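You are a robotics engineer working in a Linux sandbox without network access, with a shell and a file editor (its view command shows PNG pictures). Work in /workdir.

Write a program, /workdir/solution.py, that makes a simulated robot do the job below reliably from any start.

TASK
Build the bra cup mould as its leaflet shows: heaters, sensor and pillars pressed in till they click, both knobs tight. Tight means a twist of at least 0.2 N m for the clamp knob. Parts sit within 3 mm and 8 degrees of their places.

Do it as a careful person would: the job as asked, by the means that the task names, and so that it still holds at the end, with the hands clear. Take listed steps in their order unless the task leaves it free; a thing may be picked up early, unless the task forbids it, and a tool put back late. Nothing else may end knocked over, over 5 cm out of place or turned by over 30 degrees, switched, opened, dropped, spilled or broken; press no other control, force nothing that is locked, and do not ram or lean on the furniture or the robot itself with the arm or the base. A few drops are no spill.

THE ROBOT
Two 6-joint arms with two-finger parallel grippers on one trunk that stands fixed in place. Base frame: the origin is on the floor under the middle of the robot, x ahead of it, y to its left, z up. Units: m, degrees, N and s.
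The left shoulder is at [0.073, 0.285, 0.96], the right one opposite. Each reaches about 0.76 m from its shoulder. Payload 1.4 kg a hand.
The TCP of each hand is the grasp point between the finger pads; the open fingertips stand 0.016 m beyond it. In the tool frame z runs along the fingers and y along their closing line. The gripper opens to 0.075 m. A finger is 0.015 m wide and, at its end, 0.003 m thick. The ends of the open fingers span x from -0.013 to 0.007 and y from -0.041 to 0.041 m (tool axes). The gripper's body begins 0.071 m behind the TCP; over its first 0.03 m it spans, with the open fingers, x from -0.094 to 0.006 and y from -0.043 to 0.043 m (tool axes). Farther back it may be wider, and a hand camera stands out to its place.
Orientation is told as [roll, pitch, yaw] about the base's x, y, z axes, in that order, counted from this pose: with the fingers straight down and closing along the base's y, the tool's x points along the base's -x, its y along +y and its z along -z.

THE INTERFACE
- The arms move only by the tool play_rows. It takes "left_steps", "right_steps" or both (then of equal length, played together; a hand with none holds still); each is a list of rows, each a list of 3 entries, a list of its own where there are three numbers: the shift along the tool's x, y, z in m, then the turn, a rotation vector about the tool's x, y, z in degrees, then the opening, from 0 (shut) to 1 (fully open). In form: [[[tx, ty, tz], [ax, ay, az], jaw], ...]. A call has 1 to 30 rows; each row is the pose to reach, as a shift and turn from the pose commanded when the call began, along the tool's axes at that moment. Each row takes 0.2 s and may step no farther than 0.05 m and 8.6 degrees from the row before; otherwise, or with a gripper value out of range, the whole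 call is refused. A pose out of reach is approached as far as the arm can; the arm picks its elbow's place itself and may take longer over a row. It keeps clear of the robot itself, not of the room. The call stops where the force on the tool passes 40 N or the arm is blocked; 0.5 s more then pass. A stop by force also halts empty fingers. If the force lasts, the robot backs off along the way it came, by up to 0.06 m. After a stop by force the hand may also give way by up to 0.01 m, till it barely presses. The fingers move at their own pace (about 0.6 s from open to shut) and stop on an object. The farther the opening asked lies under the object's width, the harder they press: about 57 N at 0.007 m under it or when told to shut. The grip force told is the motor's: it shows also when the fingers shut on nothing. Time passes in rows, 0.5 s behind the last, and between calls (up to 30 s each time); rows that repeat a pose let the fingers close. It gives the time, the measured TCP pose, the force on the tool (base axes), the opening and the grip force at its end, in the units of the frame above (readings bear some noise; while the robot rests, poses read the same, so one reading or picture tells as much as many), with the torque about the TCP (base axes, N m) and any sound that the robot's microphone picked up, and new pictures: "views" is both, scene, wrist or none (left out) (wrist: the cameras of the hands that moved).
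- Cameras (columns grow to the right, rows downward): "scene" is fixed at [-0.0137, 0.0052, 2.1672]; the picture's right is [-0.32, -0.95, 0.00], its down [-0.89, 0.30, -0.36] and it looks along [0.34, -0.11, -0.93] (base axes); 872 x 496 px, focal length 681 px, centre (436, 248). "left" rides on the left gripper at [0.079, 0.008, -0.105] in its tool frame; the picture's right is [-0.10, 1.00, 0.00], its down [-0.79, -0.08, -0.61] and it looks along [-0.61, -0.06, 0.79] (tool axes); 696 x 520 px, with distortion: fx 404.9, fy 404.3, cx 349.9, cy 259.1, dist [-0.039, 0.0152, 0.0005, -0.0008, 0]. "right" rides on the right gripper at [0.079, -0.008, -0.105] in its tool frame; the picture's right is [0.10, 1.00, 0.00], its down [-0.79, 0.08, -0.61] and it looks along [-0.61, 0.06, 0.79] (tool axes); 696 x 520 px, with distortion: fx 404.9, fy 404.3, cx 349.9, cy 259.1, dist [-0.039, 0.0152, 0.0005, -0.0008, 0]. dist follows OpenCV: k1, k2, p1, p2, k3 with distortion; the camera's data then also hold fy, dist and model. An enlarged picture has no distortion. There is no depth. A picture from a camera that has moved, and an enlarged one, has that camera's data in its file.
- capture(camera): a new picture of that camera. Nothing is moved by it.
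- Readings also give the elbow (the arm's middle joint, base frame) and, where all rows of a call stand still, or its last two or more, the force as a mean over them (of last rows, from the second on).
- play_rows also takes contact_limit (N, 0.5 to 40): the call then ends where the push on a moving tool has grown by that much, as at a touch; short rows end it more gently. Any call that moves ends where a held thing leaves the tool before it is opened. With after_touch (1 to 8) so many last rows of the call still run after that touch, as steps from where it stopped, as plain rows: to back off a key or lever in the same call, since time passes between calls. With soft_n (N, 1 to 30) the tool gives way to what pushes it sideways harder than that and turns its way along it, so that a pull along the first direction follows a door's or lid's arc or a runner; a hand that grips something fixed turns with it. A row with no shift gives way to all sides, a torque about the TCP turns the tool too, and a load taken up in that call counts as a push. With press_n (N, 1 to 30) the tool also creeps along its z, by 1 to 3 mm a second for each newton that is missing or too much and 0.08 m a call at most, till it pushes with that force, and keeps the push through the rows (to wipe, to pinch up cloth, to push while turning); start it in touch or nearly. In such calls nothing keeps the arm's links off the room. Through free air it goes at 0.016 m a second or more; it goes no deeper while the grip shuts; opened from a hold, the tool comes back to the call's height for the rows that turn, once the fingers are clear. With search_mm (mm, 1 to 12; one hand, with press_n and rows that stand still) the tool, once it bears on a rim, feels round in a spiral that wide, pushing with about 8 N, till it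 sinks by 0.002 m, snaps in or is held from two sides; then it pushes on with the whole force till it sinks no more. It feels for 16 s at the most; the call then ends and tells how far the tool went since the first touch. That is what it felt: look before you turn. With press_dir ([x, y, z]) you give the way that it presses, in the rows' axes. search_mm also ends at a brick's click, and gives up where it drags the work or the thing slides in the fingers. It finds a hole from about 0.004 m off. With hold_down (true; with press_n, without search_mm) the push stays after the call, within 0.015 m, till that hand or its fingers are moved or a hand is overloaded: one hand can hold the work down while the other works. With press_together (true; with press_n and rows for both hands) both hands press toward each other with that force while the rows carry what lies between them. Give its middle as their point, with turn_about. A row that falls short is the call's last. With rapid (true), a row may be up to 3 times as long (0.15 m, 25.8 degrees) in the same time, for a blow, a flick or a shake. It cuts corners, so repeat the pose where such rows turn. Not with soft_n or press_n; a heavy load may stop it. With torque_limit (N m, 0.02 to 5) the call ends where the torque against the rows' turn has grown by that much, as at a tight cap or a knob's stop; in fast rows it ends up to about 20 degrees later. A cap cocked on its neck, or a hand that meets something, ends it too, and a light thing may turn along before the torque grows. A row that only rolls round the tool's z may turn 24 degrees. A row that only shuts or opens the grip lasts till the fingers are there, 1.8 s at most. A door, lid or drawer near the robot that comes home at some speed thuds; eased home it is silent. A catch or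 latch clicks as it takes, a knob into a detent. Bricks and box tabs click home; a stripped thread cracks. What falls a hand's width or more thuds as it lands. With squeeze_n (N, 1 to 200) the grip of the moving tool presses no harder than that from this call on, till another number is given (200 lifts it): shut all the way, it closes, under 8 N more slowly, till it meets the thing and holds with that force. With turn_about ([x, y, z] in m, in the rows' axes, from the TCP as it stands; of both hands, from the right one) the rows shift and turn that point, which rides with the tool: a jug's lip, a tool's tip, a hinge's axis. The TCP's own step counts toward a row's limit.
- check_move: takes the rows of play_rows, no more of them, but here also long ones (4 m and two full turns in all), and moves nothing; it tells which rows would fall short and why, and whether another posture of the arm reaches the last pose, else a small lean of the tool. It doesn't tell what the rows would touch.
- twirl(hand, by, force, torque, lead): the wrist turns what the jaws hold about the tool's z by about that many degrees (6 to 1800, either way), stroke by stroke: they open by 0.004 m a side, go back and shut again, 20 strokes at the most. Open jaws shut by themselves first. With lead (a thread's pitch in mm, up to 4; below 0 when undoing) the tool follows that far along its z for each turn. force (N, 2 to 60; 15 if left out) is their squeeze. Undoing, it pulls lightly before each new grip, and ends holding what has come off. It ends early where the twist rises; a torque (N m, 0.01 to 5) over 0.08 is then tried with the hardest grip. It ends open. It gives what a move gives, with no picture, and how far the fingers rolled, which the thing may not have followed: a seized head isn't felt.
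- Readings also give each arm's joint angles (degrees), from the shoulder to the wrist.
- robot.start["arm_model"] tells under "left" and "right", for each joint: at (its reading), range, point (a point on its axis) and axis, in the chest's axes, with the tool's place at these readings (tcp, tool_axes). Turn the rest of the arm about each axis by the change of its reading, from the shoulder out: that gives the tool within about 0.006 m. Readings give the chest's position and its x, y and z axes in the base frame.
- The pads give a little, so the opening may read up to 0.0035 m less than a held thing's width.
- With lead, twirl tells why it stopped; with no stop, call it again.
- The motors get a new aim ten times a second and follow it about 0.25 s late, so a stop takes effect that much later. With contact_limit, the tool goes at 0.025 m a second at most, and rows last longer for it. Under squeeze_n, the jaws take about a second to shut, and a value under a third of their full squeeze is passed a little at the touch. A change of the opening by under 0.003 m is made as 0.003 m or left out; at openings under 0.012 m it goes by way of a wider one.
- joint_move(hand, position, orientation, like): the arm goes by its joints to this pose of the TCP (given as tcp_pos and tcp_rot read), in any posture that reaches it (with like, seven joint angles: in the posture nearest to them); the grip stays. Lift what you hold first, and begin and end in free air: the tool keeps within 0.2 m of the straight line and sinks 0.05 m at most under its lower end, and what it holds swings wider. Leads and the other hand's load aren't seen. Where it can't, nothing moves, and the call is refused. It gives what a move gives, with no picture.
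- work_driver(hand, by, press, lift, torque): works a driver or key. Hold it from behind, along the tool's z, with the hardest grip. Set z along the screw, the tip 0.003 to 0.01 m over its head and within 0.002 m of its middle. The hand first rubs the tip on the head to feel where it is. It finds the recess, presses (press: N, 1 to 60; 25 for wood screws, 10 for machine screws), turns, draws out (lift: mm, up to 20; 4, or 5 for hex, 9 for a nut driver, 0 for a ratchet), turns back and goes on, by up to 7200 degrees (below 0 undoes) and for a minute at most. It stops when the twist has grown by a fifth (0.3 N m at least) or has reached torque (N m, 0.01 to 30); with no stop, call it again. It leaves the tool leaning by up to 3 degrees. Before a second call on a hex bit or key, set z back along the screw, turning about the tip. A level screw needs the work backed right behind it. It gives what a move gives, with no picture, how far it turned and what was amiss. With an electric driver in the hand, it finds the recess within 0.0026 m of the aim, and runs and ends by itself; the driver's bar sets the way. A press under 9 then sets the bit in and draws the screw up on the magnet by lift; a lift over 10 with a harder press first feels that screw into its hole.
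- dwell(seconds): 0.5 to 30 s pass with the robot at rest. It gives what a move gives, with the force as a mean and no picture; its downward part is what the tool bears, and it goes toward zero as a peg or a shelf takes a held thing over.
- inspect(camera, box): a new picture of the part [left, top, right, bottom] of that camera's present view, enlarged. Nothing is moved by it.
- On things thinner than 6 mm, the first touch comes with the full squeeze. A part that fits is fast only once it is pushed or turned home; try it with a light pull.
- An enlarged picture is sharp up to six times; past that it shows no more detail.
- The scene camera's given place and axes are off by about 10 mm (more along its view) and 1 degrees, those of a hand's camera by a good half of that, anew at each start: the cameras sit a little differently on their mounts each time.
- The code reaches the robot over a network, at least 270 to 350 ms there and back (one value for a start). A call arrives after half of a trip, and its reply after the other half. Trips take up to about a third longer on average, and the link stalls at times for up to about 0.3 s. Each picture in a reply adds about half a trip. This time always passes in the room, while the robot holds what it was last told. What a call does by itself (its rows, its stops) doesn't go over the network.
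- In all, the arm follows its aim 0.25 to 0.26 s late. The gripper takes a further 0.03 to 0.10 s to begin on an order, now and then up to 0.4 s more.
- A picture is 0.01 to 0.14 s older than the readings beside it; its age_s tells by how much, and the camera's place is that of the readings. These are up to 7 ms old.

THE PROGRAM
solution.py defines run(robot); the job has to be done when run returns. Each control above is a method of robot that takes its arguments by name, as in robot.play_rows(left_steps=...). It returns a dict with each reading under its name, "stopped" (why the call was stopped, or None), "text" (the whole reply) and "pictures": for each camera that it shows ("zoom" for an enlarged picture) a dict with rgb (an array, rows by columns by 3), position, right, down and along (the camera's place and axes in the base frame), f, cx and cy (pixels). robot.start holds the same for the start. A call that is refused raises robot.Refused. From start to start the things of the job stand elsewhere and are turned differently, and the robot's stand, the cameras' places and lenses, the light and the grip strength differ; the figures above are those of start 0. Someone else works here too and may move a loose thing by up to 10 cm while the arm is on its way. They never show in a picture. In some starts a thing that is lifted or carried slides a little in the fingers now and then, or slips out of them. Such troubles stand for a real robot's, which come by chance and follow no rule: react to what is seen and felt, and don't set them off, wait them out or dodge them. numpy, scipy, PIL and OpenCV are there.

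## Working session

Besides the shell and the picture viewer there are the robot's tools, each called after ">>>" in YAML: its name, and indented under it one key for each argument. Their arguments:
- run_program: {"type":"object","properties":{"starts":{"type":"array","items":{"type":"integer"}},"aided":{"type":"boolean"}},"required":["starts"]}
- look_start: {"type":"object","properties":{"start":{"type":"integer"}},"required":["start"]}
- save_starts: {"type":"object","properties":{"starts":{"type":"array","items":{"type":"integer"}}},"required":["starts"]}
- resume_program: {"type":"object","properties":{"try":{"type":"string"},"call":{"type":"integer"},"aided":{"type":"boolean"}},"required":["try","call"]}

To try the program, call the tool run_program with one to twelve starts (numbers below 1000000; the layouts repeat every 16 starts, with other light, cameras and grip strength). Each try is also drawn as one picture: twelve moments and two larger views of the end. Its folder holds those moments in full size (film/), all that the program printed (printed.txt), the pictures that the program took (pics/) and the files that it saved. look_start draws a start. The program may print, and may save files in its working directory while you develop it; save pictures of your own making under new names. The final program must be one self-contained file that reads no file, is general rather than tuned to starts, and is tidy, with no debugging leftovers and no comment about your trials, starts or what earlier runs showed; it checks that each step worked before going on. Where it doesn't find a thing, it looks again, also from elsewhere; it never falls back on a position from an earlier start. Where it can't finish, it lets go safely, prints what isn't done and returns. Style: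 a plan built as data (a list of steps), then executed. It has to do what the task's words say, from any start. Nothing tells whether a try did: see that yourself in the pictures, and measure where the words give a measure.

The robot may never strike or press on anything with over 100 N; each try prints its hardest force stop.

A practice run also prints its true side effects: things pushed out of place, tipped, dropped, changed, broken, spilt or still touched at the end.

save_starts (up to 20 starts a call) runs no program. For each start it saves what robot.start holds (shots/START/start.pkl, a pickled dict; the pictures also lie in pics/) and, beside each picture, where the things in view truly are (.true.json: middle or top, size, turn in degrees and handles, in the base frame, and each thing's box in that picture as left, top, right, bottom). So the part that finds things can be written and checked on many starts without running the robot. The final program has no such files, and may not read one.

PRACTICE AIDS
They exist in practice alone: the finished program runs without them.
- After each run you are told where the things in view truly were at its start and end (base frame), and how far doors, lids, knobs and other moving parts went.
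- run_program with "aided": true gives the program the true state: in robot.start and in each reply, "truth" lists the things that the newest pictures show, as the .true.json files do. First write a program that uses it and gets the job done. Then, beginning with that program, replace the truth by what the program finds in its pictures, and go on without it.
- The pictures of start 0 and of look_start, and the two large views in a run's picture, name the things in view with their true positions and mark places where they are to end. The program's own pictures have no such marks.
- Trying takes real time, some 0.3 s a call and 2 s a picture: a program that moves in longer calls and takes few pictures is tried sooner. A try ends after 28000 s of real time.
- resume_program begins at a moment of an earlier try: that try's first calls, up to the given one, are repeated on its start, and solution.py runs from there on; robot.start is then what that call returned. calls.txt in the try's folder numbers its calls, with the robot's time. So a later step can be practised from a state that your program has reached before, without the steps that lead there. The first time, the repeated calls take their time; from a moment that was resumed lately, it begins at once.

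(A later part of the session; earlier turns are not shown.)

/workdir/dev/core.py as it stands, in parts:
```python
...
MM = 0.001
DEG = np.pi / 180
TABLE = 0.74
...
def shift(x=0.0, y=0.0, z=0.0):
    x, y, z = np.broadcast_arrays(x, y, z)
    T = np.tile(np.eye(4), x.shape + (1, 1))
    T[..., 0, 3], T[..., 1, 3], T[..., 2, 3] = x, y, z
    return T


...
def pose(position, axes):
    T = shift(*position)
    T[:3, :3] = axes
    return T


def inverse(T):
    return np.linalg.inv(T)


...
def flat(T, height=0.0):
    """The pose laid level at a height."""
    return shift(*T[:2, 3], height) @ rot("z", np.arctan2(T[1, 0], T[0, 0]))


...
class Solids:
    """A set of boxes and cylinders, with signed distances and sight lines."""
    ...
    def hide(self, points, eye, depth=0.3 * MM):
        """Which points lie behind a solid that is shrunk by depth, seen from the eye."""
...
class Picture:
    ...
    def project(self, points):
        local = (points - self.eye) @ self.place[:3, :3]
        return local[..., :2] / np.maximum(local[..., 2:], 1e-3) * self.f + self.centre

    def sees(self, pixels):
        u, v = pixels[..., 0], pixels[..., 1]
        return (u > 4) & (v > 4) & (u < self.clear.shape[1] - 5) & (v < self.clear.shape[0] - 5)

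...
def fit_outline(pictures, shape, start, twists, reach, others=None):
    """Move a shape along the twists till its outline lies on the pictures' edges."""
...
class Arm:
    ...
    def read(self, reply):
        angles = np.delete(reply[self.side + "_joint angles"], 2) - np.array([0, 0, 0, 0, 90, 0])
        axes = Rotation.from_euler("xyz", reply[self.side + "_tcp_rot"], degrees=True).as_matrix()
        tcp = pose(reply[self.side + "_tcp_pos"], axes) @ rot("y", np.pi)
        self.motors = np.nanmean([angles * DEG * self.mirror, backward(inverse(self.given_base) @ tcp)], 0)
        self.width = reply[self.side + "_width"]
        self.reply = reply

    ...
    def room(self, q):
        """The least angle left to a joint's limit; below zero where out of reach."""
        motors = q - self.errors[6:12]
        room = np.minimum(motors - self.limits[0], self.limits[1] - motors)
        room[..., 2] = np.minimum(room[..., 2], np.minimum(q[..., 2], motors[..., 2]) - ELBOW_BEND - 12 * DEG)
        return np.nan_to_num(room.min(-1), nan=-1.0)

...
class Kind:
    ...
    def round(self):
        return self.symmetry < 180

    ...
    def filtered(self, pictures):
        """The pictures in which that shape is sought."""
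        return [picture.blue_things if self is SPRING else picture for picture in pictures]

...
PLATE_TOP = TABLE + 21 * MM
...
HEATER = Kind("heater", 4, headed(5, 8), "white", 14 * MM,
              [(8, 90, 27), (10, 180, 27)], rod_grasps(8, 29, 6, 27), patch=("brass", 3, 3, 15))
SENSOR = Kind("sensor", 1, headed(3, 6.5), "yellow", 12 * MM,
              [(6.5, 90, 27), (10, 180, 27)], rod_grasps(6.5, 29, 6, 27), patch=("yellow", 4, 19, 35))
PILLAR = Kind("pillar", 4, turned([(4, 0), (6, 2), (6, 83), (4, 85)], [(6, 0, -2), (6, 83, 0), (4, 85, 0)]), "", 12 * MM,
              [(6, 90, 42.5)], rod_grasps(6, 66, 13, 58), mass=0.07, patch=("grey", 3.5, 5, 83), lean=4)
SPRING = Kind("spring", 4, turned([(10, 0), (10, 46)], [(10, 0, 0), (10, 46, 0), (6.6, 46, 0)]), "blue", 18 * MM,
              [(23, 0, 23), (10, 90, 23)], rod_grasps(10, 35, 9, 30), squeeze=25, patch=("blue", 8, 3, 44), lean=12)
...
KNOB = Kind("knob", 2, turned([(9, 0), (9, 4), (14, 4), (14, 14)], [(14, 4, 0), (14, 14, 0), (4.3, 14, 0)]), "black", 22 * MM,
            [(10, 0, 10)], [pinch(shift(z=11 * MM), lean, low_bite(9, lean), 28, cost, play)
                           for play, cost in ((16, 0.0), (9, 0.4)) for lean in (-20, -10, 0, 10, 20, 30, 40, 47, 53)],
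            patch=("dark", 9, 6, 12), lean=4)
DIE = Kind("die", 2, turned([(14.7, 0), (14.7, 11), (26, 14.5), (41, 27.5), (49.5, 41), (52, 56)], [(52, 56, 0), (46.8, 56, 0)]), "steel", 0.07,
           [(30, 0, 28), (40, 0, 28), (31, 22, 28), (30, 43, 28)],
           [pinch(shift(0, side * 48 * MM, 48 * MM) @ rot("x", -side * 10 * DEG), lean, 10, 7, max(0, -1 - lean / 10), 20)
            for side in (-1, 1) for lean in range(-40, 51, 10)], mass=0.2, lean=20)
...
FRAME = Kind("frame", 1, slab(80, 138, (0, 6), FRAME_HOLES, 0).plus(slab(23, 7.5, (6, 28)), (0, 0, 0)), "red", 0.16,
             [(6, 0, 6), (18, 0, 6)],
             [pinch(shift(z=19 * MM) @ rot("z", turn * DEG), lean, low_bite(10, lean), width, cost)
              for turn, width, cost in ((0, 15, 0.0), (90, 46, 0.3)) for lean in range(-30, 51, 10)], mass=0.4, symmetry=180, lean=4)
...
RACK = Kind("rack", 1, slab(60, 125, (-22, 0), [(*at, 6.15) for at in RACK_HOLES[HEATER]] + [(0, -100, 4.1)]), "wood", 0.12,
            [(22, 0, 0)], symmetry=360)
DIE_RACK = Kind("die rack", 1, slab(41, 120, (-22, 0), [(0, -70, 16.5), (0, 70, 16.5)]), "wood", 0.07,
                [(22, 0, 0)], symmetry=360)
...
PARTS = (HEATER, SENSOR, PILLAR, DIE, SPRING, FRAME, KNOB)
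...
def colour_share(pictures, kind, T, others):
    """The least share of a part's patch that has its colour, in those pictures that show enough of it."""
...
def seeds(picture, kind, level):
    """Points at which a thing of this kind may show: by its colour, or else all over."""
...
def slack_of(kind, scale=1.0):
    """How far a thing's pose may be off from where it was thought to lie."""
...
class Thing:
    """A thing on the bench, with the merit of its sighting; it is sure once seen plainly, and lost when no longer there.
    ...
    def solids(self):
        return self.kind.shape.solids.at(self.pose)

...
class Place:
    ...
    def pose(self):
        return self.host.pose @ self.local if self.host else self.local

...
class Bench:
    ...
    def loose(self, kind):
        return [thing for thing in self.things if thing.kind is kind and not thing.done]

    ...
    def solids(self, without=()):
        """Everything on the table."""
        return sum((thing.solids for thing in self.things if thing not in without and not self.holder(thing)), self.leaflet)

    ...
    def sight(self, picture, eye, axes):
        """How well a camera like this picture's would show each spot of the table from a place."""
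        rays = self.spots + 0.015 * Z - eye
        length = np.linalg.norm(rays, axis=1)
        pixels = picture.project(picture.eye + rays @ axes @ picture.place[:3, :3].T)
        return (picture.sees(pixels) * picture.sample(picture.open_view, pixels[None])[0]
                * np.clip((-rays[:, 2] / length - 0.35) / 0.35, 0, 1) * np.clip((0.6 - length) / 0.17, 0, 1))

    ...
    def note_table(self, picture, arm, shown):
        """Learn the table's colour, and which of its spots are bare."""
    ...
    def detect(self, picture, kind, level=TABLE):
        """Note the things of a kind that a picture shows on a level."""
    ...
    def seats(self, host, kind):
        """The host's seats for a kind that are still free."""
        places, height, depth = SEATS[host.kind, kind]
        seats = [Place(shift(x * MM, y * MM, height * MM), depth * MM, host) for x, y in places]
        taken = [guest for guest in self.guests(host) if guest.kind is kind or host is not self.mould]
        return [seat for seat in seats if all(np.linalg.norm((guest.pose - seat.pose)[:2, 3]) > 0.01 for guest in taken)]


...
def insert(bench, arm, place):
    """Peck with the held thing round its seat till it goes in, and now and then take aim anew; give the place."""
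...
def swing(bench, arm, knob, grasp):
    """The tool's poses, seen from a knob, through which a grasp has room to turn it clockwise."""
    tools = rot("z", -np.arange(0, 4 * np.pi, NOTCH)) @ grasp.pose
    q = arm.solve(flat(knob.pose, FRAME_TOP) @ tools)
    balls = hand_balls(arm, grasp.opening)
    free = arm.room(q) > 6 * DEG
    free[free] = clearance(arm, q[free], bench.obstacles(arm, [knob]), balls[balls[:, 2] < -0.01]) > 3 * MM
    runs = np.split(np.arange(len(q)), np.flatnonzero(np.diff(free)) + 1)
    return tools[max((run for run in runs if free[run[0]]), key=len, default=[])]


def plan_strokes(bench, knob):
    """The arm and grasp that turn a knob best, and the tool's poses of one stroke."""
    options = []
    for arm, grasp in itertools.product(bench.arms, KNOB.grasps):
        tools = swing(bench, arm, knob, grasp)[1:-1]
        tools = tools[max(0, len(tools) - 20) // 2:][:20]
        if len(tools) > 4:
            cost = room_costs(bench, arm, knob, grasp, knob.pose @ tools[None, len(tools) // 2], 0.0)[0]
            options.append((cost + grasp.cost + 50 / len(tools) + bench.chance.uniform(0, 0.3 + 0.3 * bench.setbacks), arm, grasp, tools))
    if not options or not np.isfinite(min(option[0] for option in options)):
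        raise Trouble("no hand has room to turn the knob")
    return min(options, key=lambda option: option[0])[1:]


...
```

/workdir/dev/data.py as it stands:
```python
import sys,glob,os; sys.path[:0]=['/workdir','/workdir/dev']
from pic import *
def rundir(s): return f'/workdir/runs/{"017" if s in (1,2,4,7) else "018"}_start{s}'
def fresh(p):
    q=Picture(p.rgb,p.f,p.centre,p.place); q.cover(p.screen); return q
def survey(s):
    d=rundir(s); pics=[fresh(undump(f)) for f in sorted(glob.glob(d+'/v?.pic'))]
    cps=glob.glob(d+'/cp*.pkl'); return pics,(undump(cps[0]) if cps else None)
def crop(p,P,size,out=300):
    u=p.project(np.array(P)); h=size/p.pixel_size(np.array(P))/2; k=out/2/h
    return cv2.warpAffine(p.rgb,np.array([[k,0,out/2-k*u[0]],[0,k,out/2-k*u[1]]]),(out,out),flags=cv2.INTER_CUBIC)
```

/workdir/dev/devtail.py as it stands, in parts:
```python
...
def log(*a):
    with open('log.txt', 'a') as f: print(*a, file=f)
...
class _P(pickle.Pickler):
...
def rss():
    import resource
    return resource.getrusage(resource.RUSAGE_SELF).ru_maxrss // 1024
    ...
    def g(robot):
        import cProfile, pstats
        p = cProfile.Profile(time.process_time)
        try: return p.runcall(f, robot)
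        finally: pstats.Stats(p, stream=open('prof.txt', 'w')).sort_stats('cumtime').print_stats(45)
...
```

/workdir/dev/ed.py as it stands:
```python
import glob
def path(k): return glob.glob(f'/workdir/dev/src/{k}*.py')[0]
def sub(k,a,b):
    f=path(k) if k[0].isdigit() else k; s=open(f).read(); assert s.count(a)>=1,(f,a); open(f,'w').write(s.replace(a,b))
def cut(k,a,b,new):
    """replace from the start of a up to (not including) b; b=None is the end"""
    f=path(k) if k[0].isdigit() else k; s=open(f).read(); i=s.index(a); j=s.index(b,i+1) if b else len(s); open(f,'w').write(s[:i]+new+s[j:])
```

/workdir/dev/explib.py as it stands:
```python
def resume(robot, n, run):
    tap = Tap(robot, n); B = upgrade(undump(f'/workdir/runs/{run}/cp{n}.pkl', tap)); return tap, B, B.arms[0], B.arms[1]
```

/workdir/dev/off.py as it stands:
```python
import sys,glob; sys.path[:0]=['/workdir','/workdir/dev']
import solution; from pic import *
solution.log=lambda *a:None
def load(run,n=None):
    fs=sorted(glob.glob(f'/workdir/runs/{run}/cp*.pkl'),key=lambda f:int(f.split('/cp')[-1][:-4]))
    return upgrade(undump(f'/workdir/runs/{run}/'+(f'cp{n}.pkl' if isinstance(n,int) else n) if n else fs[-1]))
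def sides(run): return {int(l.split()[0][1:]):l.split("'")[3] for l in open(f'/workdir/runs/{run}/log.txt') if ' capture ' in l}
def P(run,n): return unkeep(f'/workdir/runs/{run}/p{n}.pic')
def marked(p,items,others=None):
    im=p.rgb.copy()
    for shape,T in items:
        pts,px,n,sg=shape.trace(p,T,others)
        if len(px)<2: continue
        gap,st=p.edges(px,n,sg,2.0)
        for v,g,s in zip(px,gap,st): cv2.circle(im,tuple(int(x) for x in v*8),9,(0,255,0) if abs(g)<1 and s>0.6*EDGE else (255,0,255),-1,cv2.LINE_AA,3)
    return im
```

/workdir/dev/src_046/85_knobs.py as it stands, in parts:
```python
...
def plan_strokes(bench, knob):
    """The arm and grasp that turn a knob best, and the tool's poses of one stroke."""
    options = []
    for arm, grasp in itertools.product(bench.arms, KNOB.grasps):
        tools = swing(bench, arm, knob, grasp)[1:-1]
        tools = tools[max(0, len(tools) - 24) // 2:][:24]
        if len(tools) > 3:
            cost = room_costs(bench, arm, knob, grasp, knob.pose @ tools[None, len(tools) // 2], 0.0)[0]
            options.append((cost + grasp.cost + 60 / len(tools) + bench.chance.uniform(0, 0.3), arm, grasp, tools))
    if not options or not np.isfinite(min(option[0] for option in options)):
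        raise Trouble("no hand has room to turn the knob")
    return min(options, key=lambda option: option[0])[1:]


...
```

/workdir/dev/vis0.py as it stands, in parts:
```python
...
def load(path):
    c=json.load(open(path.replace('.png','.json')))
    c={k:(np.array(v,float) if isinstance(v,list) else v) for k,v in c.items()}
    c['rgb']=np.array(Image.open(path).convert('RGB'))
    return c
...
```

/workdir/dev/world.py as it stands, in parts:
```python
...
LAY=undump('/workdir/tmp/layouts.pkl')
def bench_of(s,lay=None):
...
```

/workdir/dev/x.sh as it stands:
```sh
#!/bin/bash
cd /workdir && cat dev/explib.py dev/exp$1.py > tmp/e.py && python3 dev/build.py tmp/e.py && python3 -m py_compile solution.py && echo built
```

```bash
cd /workdir; cat > tmp/e7.py <<'EOF'
import sys; sys.path.insert(0,'dev')
from ed import *
sub('40','(-20, -10, 0, 10, 20, 30, 40, 47, 53)','(-20, -10, 0, 10, 20, 30, 36, 40, 42, 44, 47, 53)')
sub('85','free = arm.room(q) > 6 * DEG','free = arm.room(q) > 3 * DEG')
sub('85','tools = swing(bench, arm, knob, grasp)[1:-1]','tools = swing(bench, arm, knob, grasp)')
sub('85','if len(tools) > 4:','if len(tools) > 3:')
EOF
python3 tmp/e7.py; dev/x.sh 20; cat > tmp/t3.py <<'EOF'
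import sys; sys.path[:0]=['/workdir/dev']
from world import *
for s in range(16):
  out=f'{s}'
  for dx in (0,.012,.025):
    B=bench_of(s); B.things=[B.mould]+B.loose(RACK); B.mould.pose=shift(dx)@B.mould.pose
    for kind in PARTS:
        B.things+=[Thing(kind,p.pose,host=B.mould,done=True,sure=True) for p in B.seats(B.mould,kind)]
    for knob in [t for t in B.things if t.kind is KNOB]:
        try: arm,g,tools=plan_strokes(B,knob); out+=f' {arm.side[0]}{np.arccos(-g.pose[2,2])/DEG:.0f}x{len(tools)}'
        except Trouble: out+=' NONE'
    out+=' |'
  print(out)
EOF
python3 tmp/t3.py
```

```text
2699 lines
built
0 r10x20 r20x20 | r20x20 r0x20 | r30x20 r10x20 |
1 l40x10 l30x20 | l40x8 l20x20 | l44x6 l30x20 |
2 r40x11 r20x20 | r40x9 r20x20 | r42x8 r20x20 |
3 r30x19 r20x20 | r40x19 r20x20 | r36x17 r10x20 |
4 r42x6 r30x20 | r44x5 r40x20 | r47x4 r44x20 |
5 r20x20 r0x20 | r20x20 r0x20 | r30x20 r20x20 |
6 r30x20 l10x20 | r20x20 l20x20 | r36x20 l10x20 |
7 r20x20 r0x20 | r20x20 r0x20 | r20x20 r10x20 |
8 l36x20 l10x20 | l36x18 l20x20 | l40x18 l20x20 |
9 r40x13 r20x20 | r40x12 r36x20 | r40x9 r36x20 |
10 r10x20 r20x20 | r30x20 r20x20 | r30x20 l20x20 |
11 l36x17 r20x20 | l36x15 l10x20 | l40x15 l20x20 |
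12 r36x20 l30x20 | r36x19 r20x20 | r40x18 r10x20 |
13 r20x20 r10x20 | r20x20 r10x20 | r20x20 r10x20 |
14 r44x5 r36x20 | r47x4 r53x20 | r47x4 r42x19 |
15 l20x20 r10x20 | l30x20 r10x20 | l40x20 r10x20 |
```

```bash
cd /workdir; cat > dev/det4.py <<'EOF'
"""offline survey on a run's stored pictures"""
import sys; sys.path[:0]=['/workdir/dev']
from world import *
def survey_pictures(run):
    L=open(f'/workdir/runs/{run}/log.txt').read().split('\n'); a=next(i for i,l in enumerate(L) if l.startswith('CHECKPOINT'))
    b=next(i for i,l in enumerate(L) if i>a and l.startswith(('survey','sift')))
    return int(L[a].split()[1]),[(int(l.split()[0][1:]),l.split("'")[3]) for l in L[a:b] if ' capture ' in l]
for run in sys.argv[1:]:
    n,ps=survey_pictures(run); B=load(run,n); s=int(run.split('start')[1]); pics=[]; t0=time.time()
    for k,side in ps:
        arm=B.arms[side=='left']; p=P(run,k); p.table_tone=arm.table_tone; pics.append(p)
        shown=B.sight(p,p.eye,p.place[:3,:3]); B.note_table(p,arm,(shown>0)&~B.solids().hide(B.spots+.01*Z,p.eye))
    W=B.mould.pose@inverse(flat(LAY[s%16]['plate'],PLATE_TOP)); truth=[Thing(k,W@T) for k,T in LAY[s%16]['things']]
    out=f'{run} {len(pics)}p bare {np.mean(B.bare>0):.2f}:'
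    for kind in (RACK, FRAME, DIE, DIE_RACK, SPRING, KNOB, SENSOR, HEATER):
        for p in pics: B.detect(p,kind)
        tr=[t for t in truth if t.kind is kind]; found=sorted(B.loose(kind),key=lambda t:-t.merit); hit=0
        out+=f' {kind.name[:5]}'
        for t in found:
            d=min([np.linalg.norm(t.middle-u.middle) for u in tr],default=9); hit+=d<.012
            out+=f' {t.merit:.1f}'+('' if d<.012 else f'G' if d>.03 else f'?{d*1000:.0f}')
            if d>=.03: B.things.remove(t)
            t.sure=True
        out+=' MISS'*(len(tr)-hit)
        if kind is RACK and found: B.things+=[Thing(PILLAR,q.pose,host=found[0],sure=True) for q in B.seats(found[0],PILLAR)]
    print(out,f'{time.time()-t0:.0f}s',rss(),'MB',flush=True)
EOF
(python3 dev/det4.py 046_start{0,1,2,4} > tmp/sa.txt 2>&1 & python3 dev/det4.py 046_start{5,6,13} > tmp/sb.txt 2>&1; wait); cat tmp/sa.txt tmp/sb.txt
```

```text
046_start0 21p bare 0.63: rack 3.3 1.3G frame 3.8 die 3.3 2.7 die r 2.5 sprin 1.9?19 1.1 1.1 MISS MISS knob 2.3 MISS senso 1.3 heate 2.1 2.0 1.9 1.4 52s 245 MB
046_start1 20p bare 0.63: rack 3.0 frame 3.2G MISS die 3.5G 1.7G 1.2G 1.1G 1.0G MISS MISS die r 2.3 sprin 2.2G 2.2?19 1.5 1.0 MISS MISS knob 2.7 2.3 senso 1.2 heate 1.9 1.9 1.8 1.0 50s 249 MB
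046_start2 20p bare 0.62: rack 2.8 frame 3.5 die 3.8 3.4 die r 3.1 sprin 1.8 1.8?25 0.9 0.9 MISS knob 2.1 2.1 senso 1.4 heate 1.5 1.3 0.9 MISS 45s 249 MB
046_start4 18p bare 0.63: rack 3.0 frame 3.5 die 3.4?12 3.0?16 MISS MISS die r MISS sprin 2.3?18 1.3?22 1.0 MISS MISS MISS knob 2.3 MISS senso 1.6 heate 2.0 1.6 1.3 MISS 35s 249 MB
046_start5 23p bare 0.60: rack 2.9 frame 3.2 die 3.7 2.1 die r 2.9 sprin 2.3 2.2?22 1.2 1.1 MISS knob 2.5 2.0 senso 1.0 heate 2.3 MISS MISS MISS 57s 256 MB
046_start6 21p bare 0.61: rack 3.3 frame 3.5 die 3.4 1.4 1.0G 0.9G die r 2.9 sprin 2.3 2.2?27 1.9 1.1 MISS knob 2.6 2.5 senso 1.4 heate 2.6 2.1 1.8 1.0 53s 258 MB
046_start13 22p bare 0.60: rack 2.7 1.4G frame 3.5 die 3.6 2.8 0.9G die r 2.6 sprin 2.3 2.3 1.2 MISS knob 2.4 2.1 senso 1.0 heate 2.4 1.9 1.2 1.0 43s 259 MB
```

```bash
cd /workdir; cat dev/layouts.py | head -40; for s in 0 1 4 5; do grep "^survey" runs/046_start$s/log.txt | head -1 | sed 's/np.float64//g; s/array//g; s/[][(),]//g; s/  */ /g; s/\. / /g' | sed "s/'//g" | cut -c1-700; done
```

```text
"""builds tmp/layouts.pkl: true layouts of the 16 starts from truth + old detections"""
import sys,json; sys.path[:0]=['/workdir/dev']
from off import *
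from data import rundir
NAMES={'heater cartridge':HEATER,'heat sensor':SENSOR,'die spring':SPRING,'cup die':DIE,'clamp frame':FRAME,'guide pillar':PILLAR}
out={}
for s in range(16):
    tr=[]
    for c in ('scene','left','right'): tr+=json.load(open(f'/workdir/shots/{s}/pics/000_{c}.true.json'))['things']
    if os.path.exists(rundir(s)+'/truths.pkl'): tr+=[x for T in undump(rundir(s)+'/truths.pkl') for x in T]
    U=[]
    for x in tr:
        if x['name'] in NAMES and not any(u['name']==x['name'] and np.linalg.norm(np.subtract(u['centre'],x['centre']))<.012 for u in U): U.append(x)
    if s==5:
        B=load('025_start5'); plate=B.mould.pose; leaf=B.leaflet.poses[0]@inverse(LEAFLET.solids.poses[0])
    else:
        B=undump(f'/workdir/tmp/B{s}.pkl'); plate=B.plate; leaf=B.leaflet
    offs=[]
    for t in B.things:
        if t.kind in (SPRING,PILLAR):
            d=[np.array(u['centre'])-(t.pose@shift(z=t.kind.length/2))[:3,3] for u in U if NAMES[u['name']] is t.kind]
            if d and np.linalg.norm(min(d,key=np.linalg.norm))<.03: offs.append(min(d,key=np.linalg.norm))
    o=shift(*np.median(offs,0)[:2]); things=[]
    for k in (RACK,DIE_RACK,KNOB):
        things+=[(k,o@flat(t.pose,TABLE+(.022 if k is not KNOB else 0))) for t in sorted([t for t in B.things if t.kind is k],key=lambda t:-t.merit)[:k.count]]
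    for u in U:
        k=NAMES[u['name']]; c=np.array(u['centre'])
        if k is PILLAR: continue
        det=[t for t in B.things if t.kind is k and np.linalg.norm((o@t.pose@shift(z=k.length/2))[:3,3]-c)<.02]
        if det: T=o@det[0].pose; T=rested(k,T) if k.small else T
        elif k is SPRING: T=shift(*c[:2],TABLE)
        elif k is FRAME: T=shift(*c[:2],.752)@rot('z',u['yaw']*DEG)
        elif k is DIE: T=shift(*c)@rot('z',u['yaw']*DEG)@rot('y',u['tilt']*DEG)@shift(z=-.028)
        else: T=shift(*c)@rot('z',u['yaw']*DEG)@rot('y',np.pi/2)@shift(z=-.0185)
        things.append((k,T))
    pil=np.array([u['centre'][:2] for u in U if u['name']=='guide pillar'])
    if len(pil)==4:
        pil=pil[np.argsort(-pil[:,1])]; d=pil[0]-pil[3]; R=shift(*pil.mean(0),TABLE+.022)@rot('z',np.arctan2(d[1],d[0])-np.pi/2)@shift(-.035,-.025)
        old=[T for k,T in things if k is RACK][0]; print('  rack off',mm(difference(R,old))[[0,1,5]]); things=[(k,R if k is RACK else T) for k,T in things]
    else: print('  pillars',pil)
survey 21 plate 0.0 484 -175 761 rack 3.49 520 -468 761 pillar 2.1 571 -374 785 pillar 2.1 563 -424 786 pillar 2.1 555 -473 786 pillar 2.1 547 -522 787 frame 3.93 541 135 757 die 2.7 329 64 770 die 1.14 222 -337 775 die 3.32 365 283 770 die rack 2.83 400 127 764 spring 2.09 475 -666 763 spring 2.19 394 -461 763 spring 1.25 315 -75 763 spring 2.41 600 -121 763 knob 0.78 669 -607 750 knob 2.49 315 -569 750 knob 2.44 349 -226 750 sensor 1.55 701 -469 746 heater 2.04 375 -360 748 heater 0.77 502 -673 748 heater 2.37 294 -513 748 heater 1.99 737 -447 748.
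survey 20 plate 0.0 534 8 761 rack 3.21 566 -280 761 pillar 2.1 612 -185 788 pillar 2.1 607 -235 787 pillar 2.1 601 -285 786 pillar 2.1 595 -334 785 frame 3.49 600 419 759 die 1.77 378 286 776 die 1.29 636 24 770 die 3.56 438 437 781 die rack 2.37 447 368 763 spring 2.6 433 -198 763 spring 1.24 653 -37 750 spring 1.49 415 -41 763 spring 1.47 354 61 763 knob 2.41 380 -249 750 knob 2.66 419 -411 750 sensor 1.53 377 -158 746 heater 2.35 594 -466 748 heater 1.92 476 -464 748 heater 1.96 433 -347 748 heater 1.82 396 14 748.
survey 18 plate 0.0 589 -33 761 rack 2.83 633 -321 759 pillar 2.1 686 -229 785 pillar 2.1 676 -278 785 pillar 2.1 667 -328 784 pillar 2.1 658 -377 784 frame 3.68 647 277 757 die 3.65 460 202 780 die 3.06 495 332 781 die 0.97 679 -68 771 spring 1.87 417 -508 763 spring 1.48 435 56 763 spring 2.17 422 -342 763 spring 1.69 395 -224 763 knob 1.68 398 -101 750 knob 2.39 424 -412 750 sensor 1.89 516 -518 746 heater 1.95 497 -424 748 heater 1.37 425 -9 748 heater 2.43 469 -283 748 heater 1.91 465 -345 748 heater 1.03 484 -750 748.
survey 23 plate 0.0 476 -188 761 rack 3.03 493 -508 763 pillar 2.1 527 -408 788 pillar 2.1 527 -458 788 pillar 2.1 528 -508 788 pillar 2.1 529 -558 788 frame 3.23 560 218 759 die 3.77 288 19 770 die 2.2 300 242 769 die rack 3.0 365 98 763 spring 1.9 359 -188 750 spring 2.17 357 -502 763 spring 2.3 582 -680 763 spring 1.62 337 -411 763 knob 2.24 342 -588 750 knob 2.38 446 -728 750 sensor 1.35 367 -649 746 heater 2.45 395 -543 748 heater 1.03 364 -419 748 heater 1.77 315 -250 748 heater 1.58 336 -454 748 heater 2.4 285 -318 748.
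```

```bash
cd /workdir; cat > tmp/t4.py <<'EOF'
import sys; sys.path[:0]=['/workdir/dev']
sys.argv,args=sys.argv[:1],sys.argv[1:]
from det4 import *
run=args[0]; n,ps=survey_pictures(run); B=load(run,n); pics=[]
for k,side in ps:
    arm=B.arms[side=='left']; p=P(run,k); p.table_tone=arm.table_tone; p.n=k; pics.append(p)
    shown=B.sight(p,p.eye,p.place[:3,:3]); B.note_table(p,arm,(shown>0)&~B.solids().hide(B.spots+.01*Z,p.eye))
print([a.table_tone for a in B.arms])
cps=sorted(int(f.split('/cp')[-1][:-4]) for f in glob.glob(f'/workdir/runs/{run}/cp*.pkl')); O=load(run,cps[1])
for t in O.things:
    if t.kind.name in args[1:]:
        out=f'{t.kind.name} {(t.middle*1000).round()} {t.merit:.1f}:'
        for p in pics:
            u=p.project(t.middle)
            if p.sees(u) and p.clear[int(u[1]),int(u[0])] and np.linalg.norm(t.middle-p.eye)<.55:
                f=fit_outline(t.kind.filtered([p]),t.kind.looks,t.pose,slack_of(t.kind),3*MM); sd=seeds(p,t.kind,TABLE)
                d=np.linalg.norm(sd-t.middle,axis=1) if len(sd) else np.array([9])
                out+=f' [{p.n} s{f.support:.2f} n{f.count} c{colour_share([p],t.kind,f.pose,Solids()):.2f} seed{d.min()*1000:.0f}#{d.argmin()}]'
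        print(out)
EOF
python3 tmp/t4.py 046_start5 heater spring; python3 tmp/t4.py 046_start0 knob spring
```

```text
[array([5.06, 5.04, 4.96]), array([4.98, 4.93, 4.86])]
spring [ 359. -188.  750.] 1.9: [78 s0.05 n26 c0.48 seed16#0] [90 s0.42 n26 c0.50 seed16#1]
spring [ 357. -502.  763.] 2.2: [70 s0.63 n21 c1.00 seed3#0] [90 s0.94 n10 c1.00 seed5#2] [108 s0.66 n26 c1.00 seed1#1] [125 s1.00 n12 c1.00 seed5#1]
spring [ 582. -680.  763.] 2.3: [72 s0.44 n17 c0.98 seed7#0] [81 s0.61 n28 c0.96 seed10#0] [94 s1.00 n13 c1.00 seed4#0] [108 s0.61 n22 c0.96 seed13#2]
spring [ 337. -411.  763.] 1.6: [78 s0.61 n24 c0.93 seed6#1] [90 s0.70 n26 c0.95 seed1#0] [108 s0.86 n26 c1.00 seed4#0] [125 s0.84 n18 c1.00 seed4#0]
heater [ 395. -543.  748.] 2.4: [70 s0.85 n54 c0.41 seed3#5] [72 s0.88 n68 cnan seed1#10] [81 s0.68 n27 cnan seed27#0] [83 s0.62 n42 c0.61 seed1#10] [108 s0.61 n49 c0.52 seed4#3] [125 s0.64 n34 cnan seed2#5]
heater [ 364. -419.  748.] 1.0: [70 s0.00 n20 cnan seed21#22] [78 s0.56 n42 c0.00 seed5#6] [90 s0.09 n48 c0.00 seed10#27] [108 s0.07 n67 c0.00 seed42#4]
heater [ 315. -250.  748.] 1.8: [78 s0.73 n52 c0.22 seed5#14] [90 s0.80 n55 c0.23 seed1#7] [125 s0.68 n49 c0.55 seed4#14]
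heater [ 336. -454.  748.] 1.6: [78 s0.64 n57 c0.27 seed34#31] [90 s0.76 n48 c0.40 seed4#16] [108 s0.59 n72 c0.30 seed4#4]
heater [ 285. -318.  748.] 2.4: [78 s0.67 n53 c0.17 seed4#17] [90 s0.86 n58 c0.18 seed3#15] [125 s0.89 n73 c0.25 seed1#10]
[array([5.09, 5.07, 4.97]), array([4.84, 4.78, 4.64])]
spring [ 475. -666.  763.] 2.1: [70 s0.83 n12 c1.00 seed4#0] [73 s0.65 n24 c1.00 seed2#0] [82 s0.72 n28 c1.00 seed1#0]
spring [ 394. -461.  763.] 2.2: [73 s1.00 n12 c1.00 seed6#1]
spring [315. -75. 763.] 1.3: [75 s0.71 n26 c0.95 seed3#0] [113 s0.64 n26 c0.95 seed1#0]
spring [ 600. -121.  763.] 2.4: [75 s0.53 n26 c0.95 seed10#2] [87 s0.83 n12 c1.00 seed8#0] [116 s1.00 n14 c1.00 seed5#0]
knob [ 669. -607.  750.] 0.8: [70 s0.41 n29 c0.05 seed4#1] [73 s0.35 n39 c0.00 seed8#6] [77 s0.15 n65 c0.04 seed12#2] [89 s0.13 n63 c0.00 seed144#4]
knob [ 315. -569.  750.] 2.5: [73 s0.93 n62 c0.02 seed4#1] [82 s0.95 n58 c0.00 seed0#0]
knob [ 349. -226.  750.] 2.4: [75 s0.89 n65 c1.00 seed2#1] [113 s0.92 n59 c1.00 seed3#1]
```

```bash
cd /workdir; ls; wc dev/src/*.py; ls runs | tail -20
```

```text
__pycache__
dev
pics
runs
shots
solution.py
start0
tmp
    24    104    656 dev/src/00_head.py
   130    630   4837 dev/src/10_geometry.py
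   325   2218  17237 dev/src/20_picture.py
   272   1551  13331 dev/src/30_arm.py
   195   1531  10010 dev/src/40_models.py
   173   1083   8031 dev/src/45_finding.py
   143   1016   7585 dev/src/50_motion.py
   406   2673  23543 dev/src/60_bench.py
   195   1432  11186 dev/src/70_planning.py
   350   2171  17136 dev/src/80_handling.py
   116    767   6319 dev/src/82_room.py
    74    533   4114 dev/src/85_knobs.py
   151    703   6132 dev/src/90_plan.py
  2554  16412 130117 total
033_start6
034_start6
035_start6
036_start6
037_start6
038_start6
039_start6
040_start6
041_start6
042_start6
043_start6
044_start6
045_start6
046_start0
046_start1
046_start13
046_start2
046_start4
046_start5
046_start6
```

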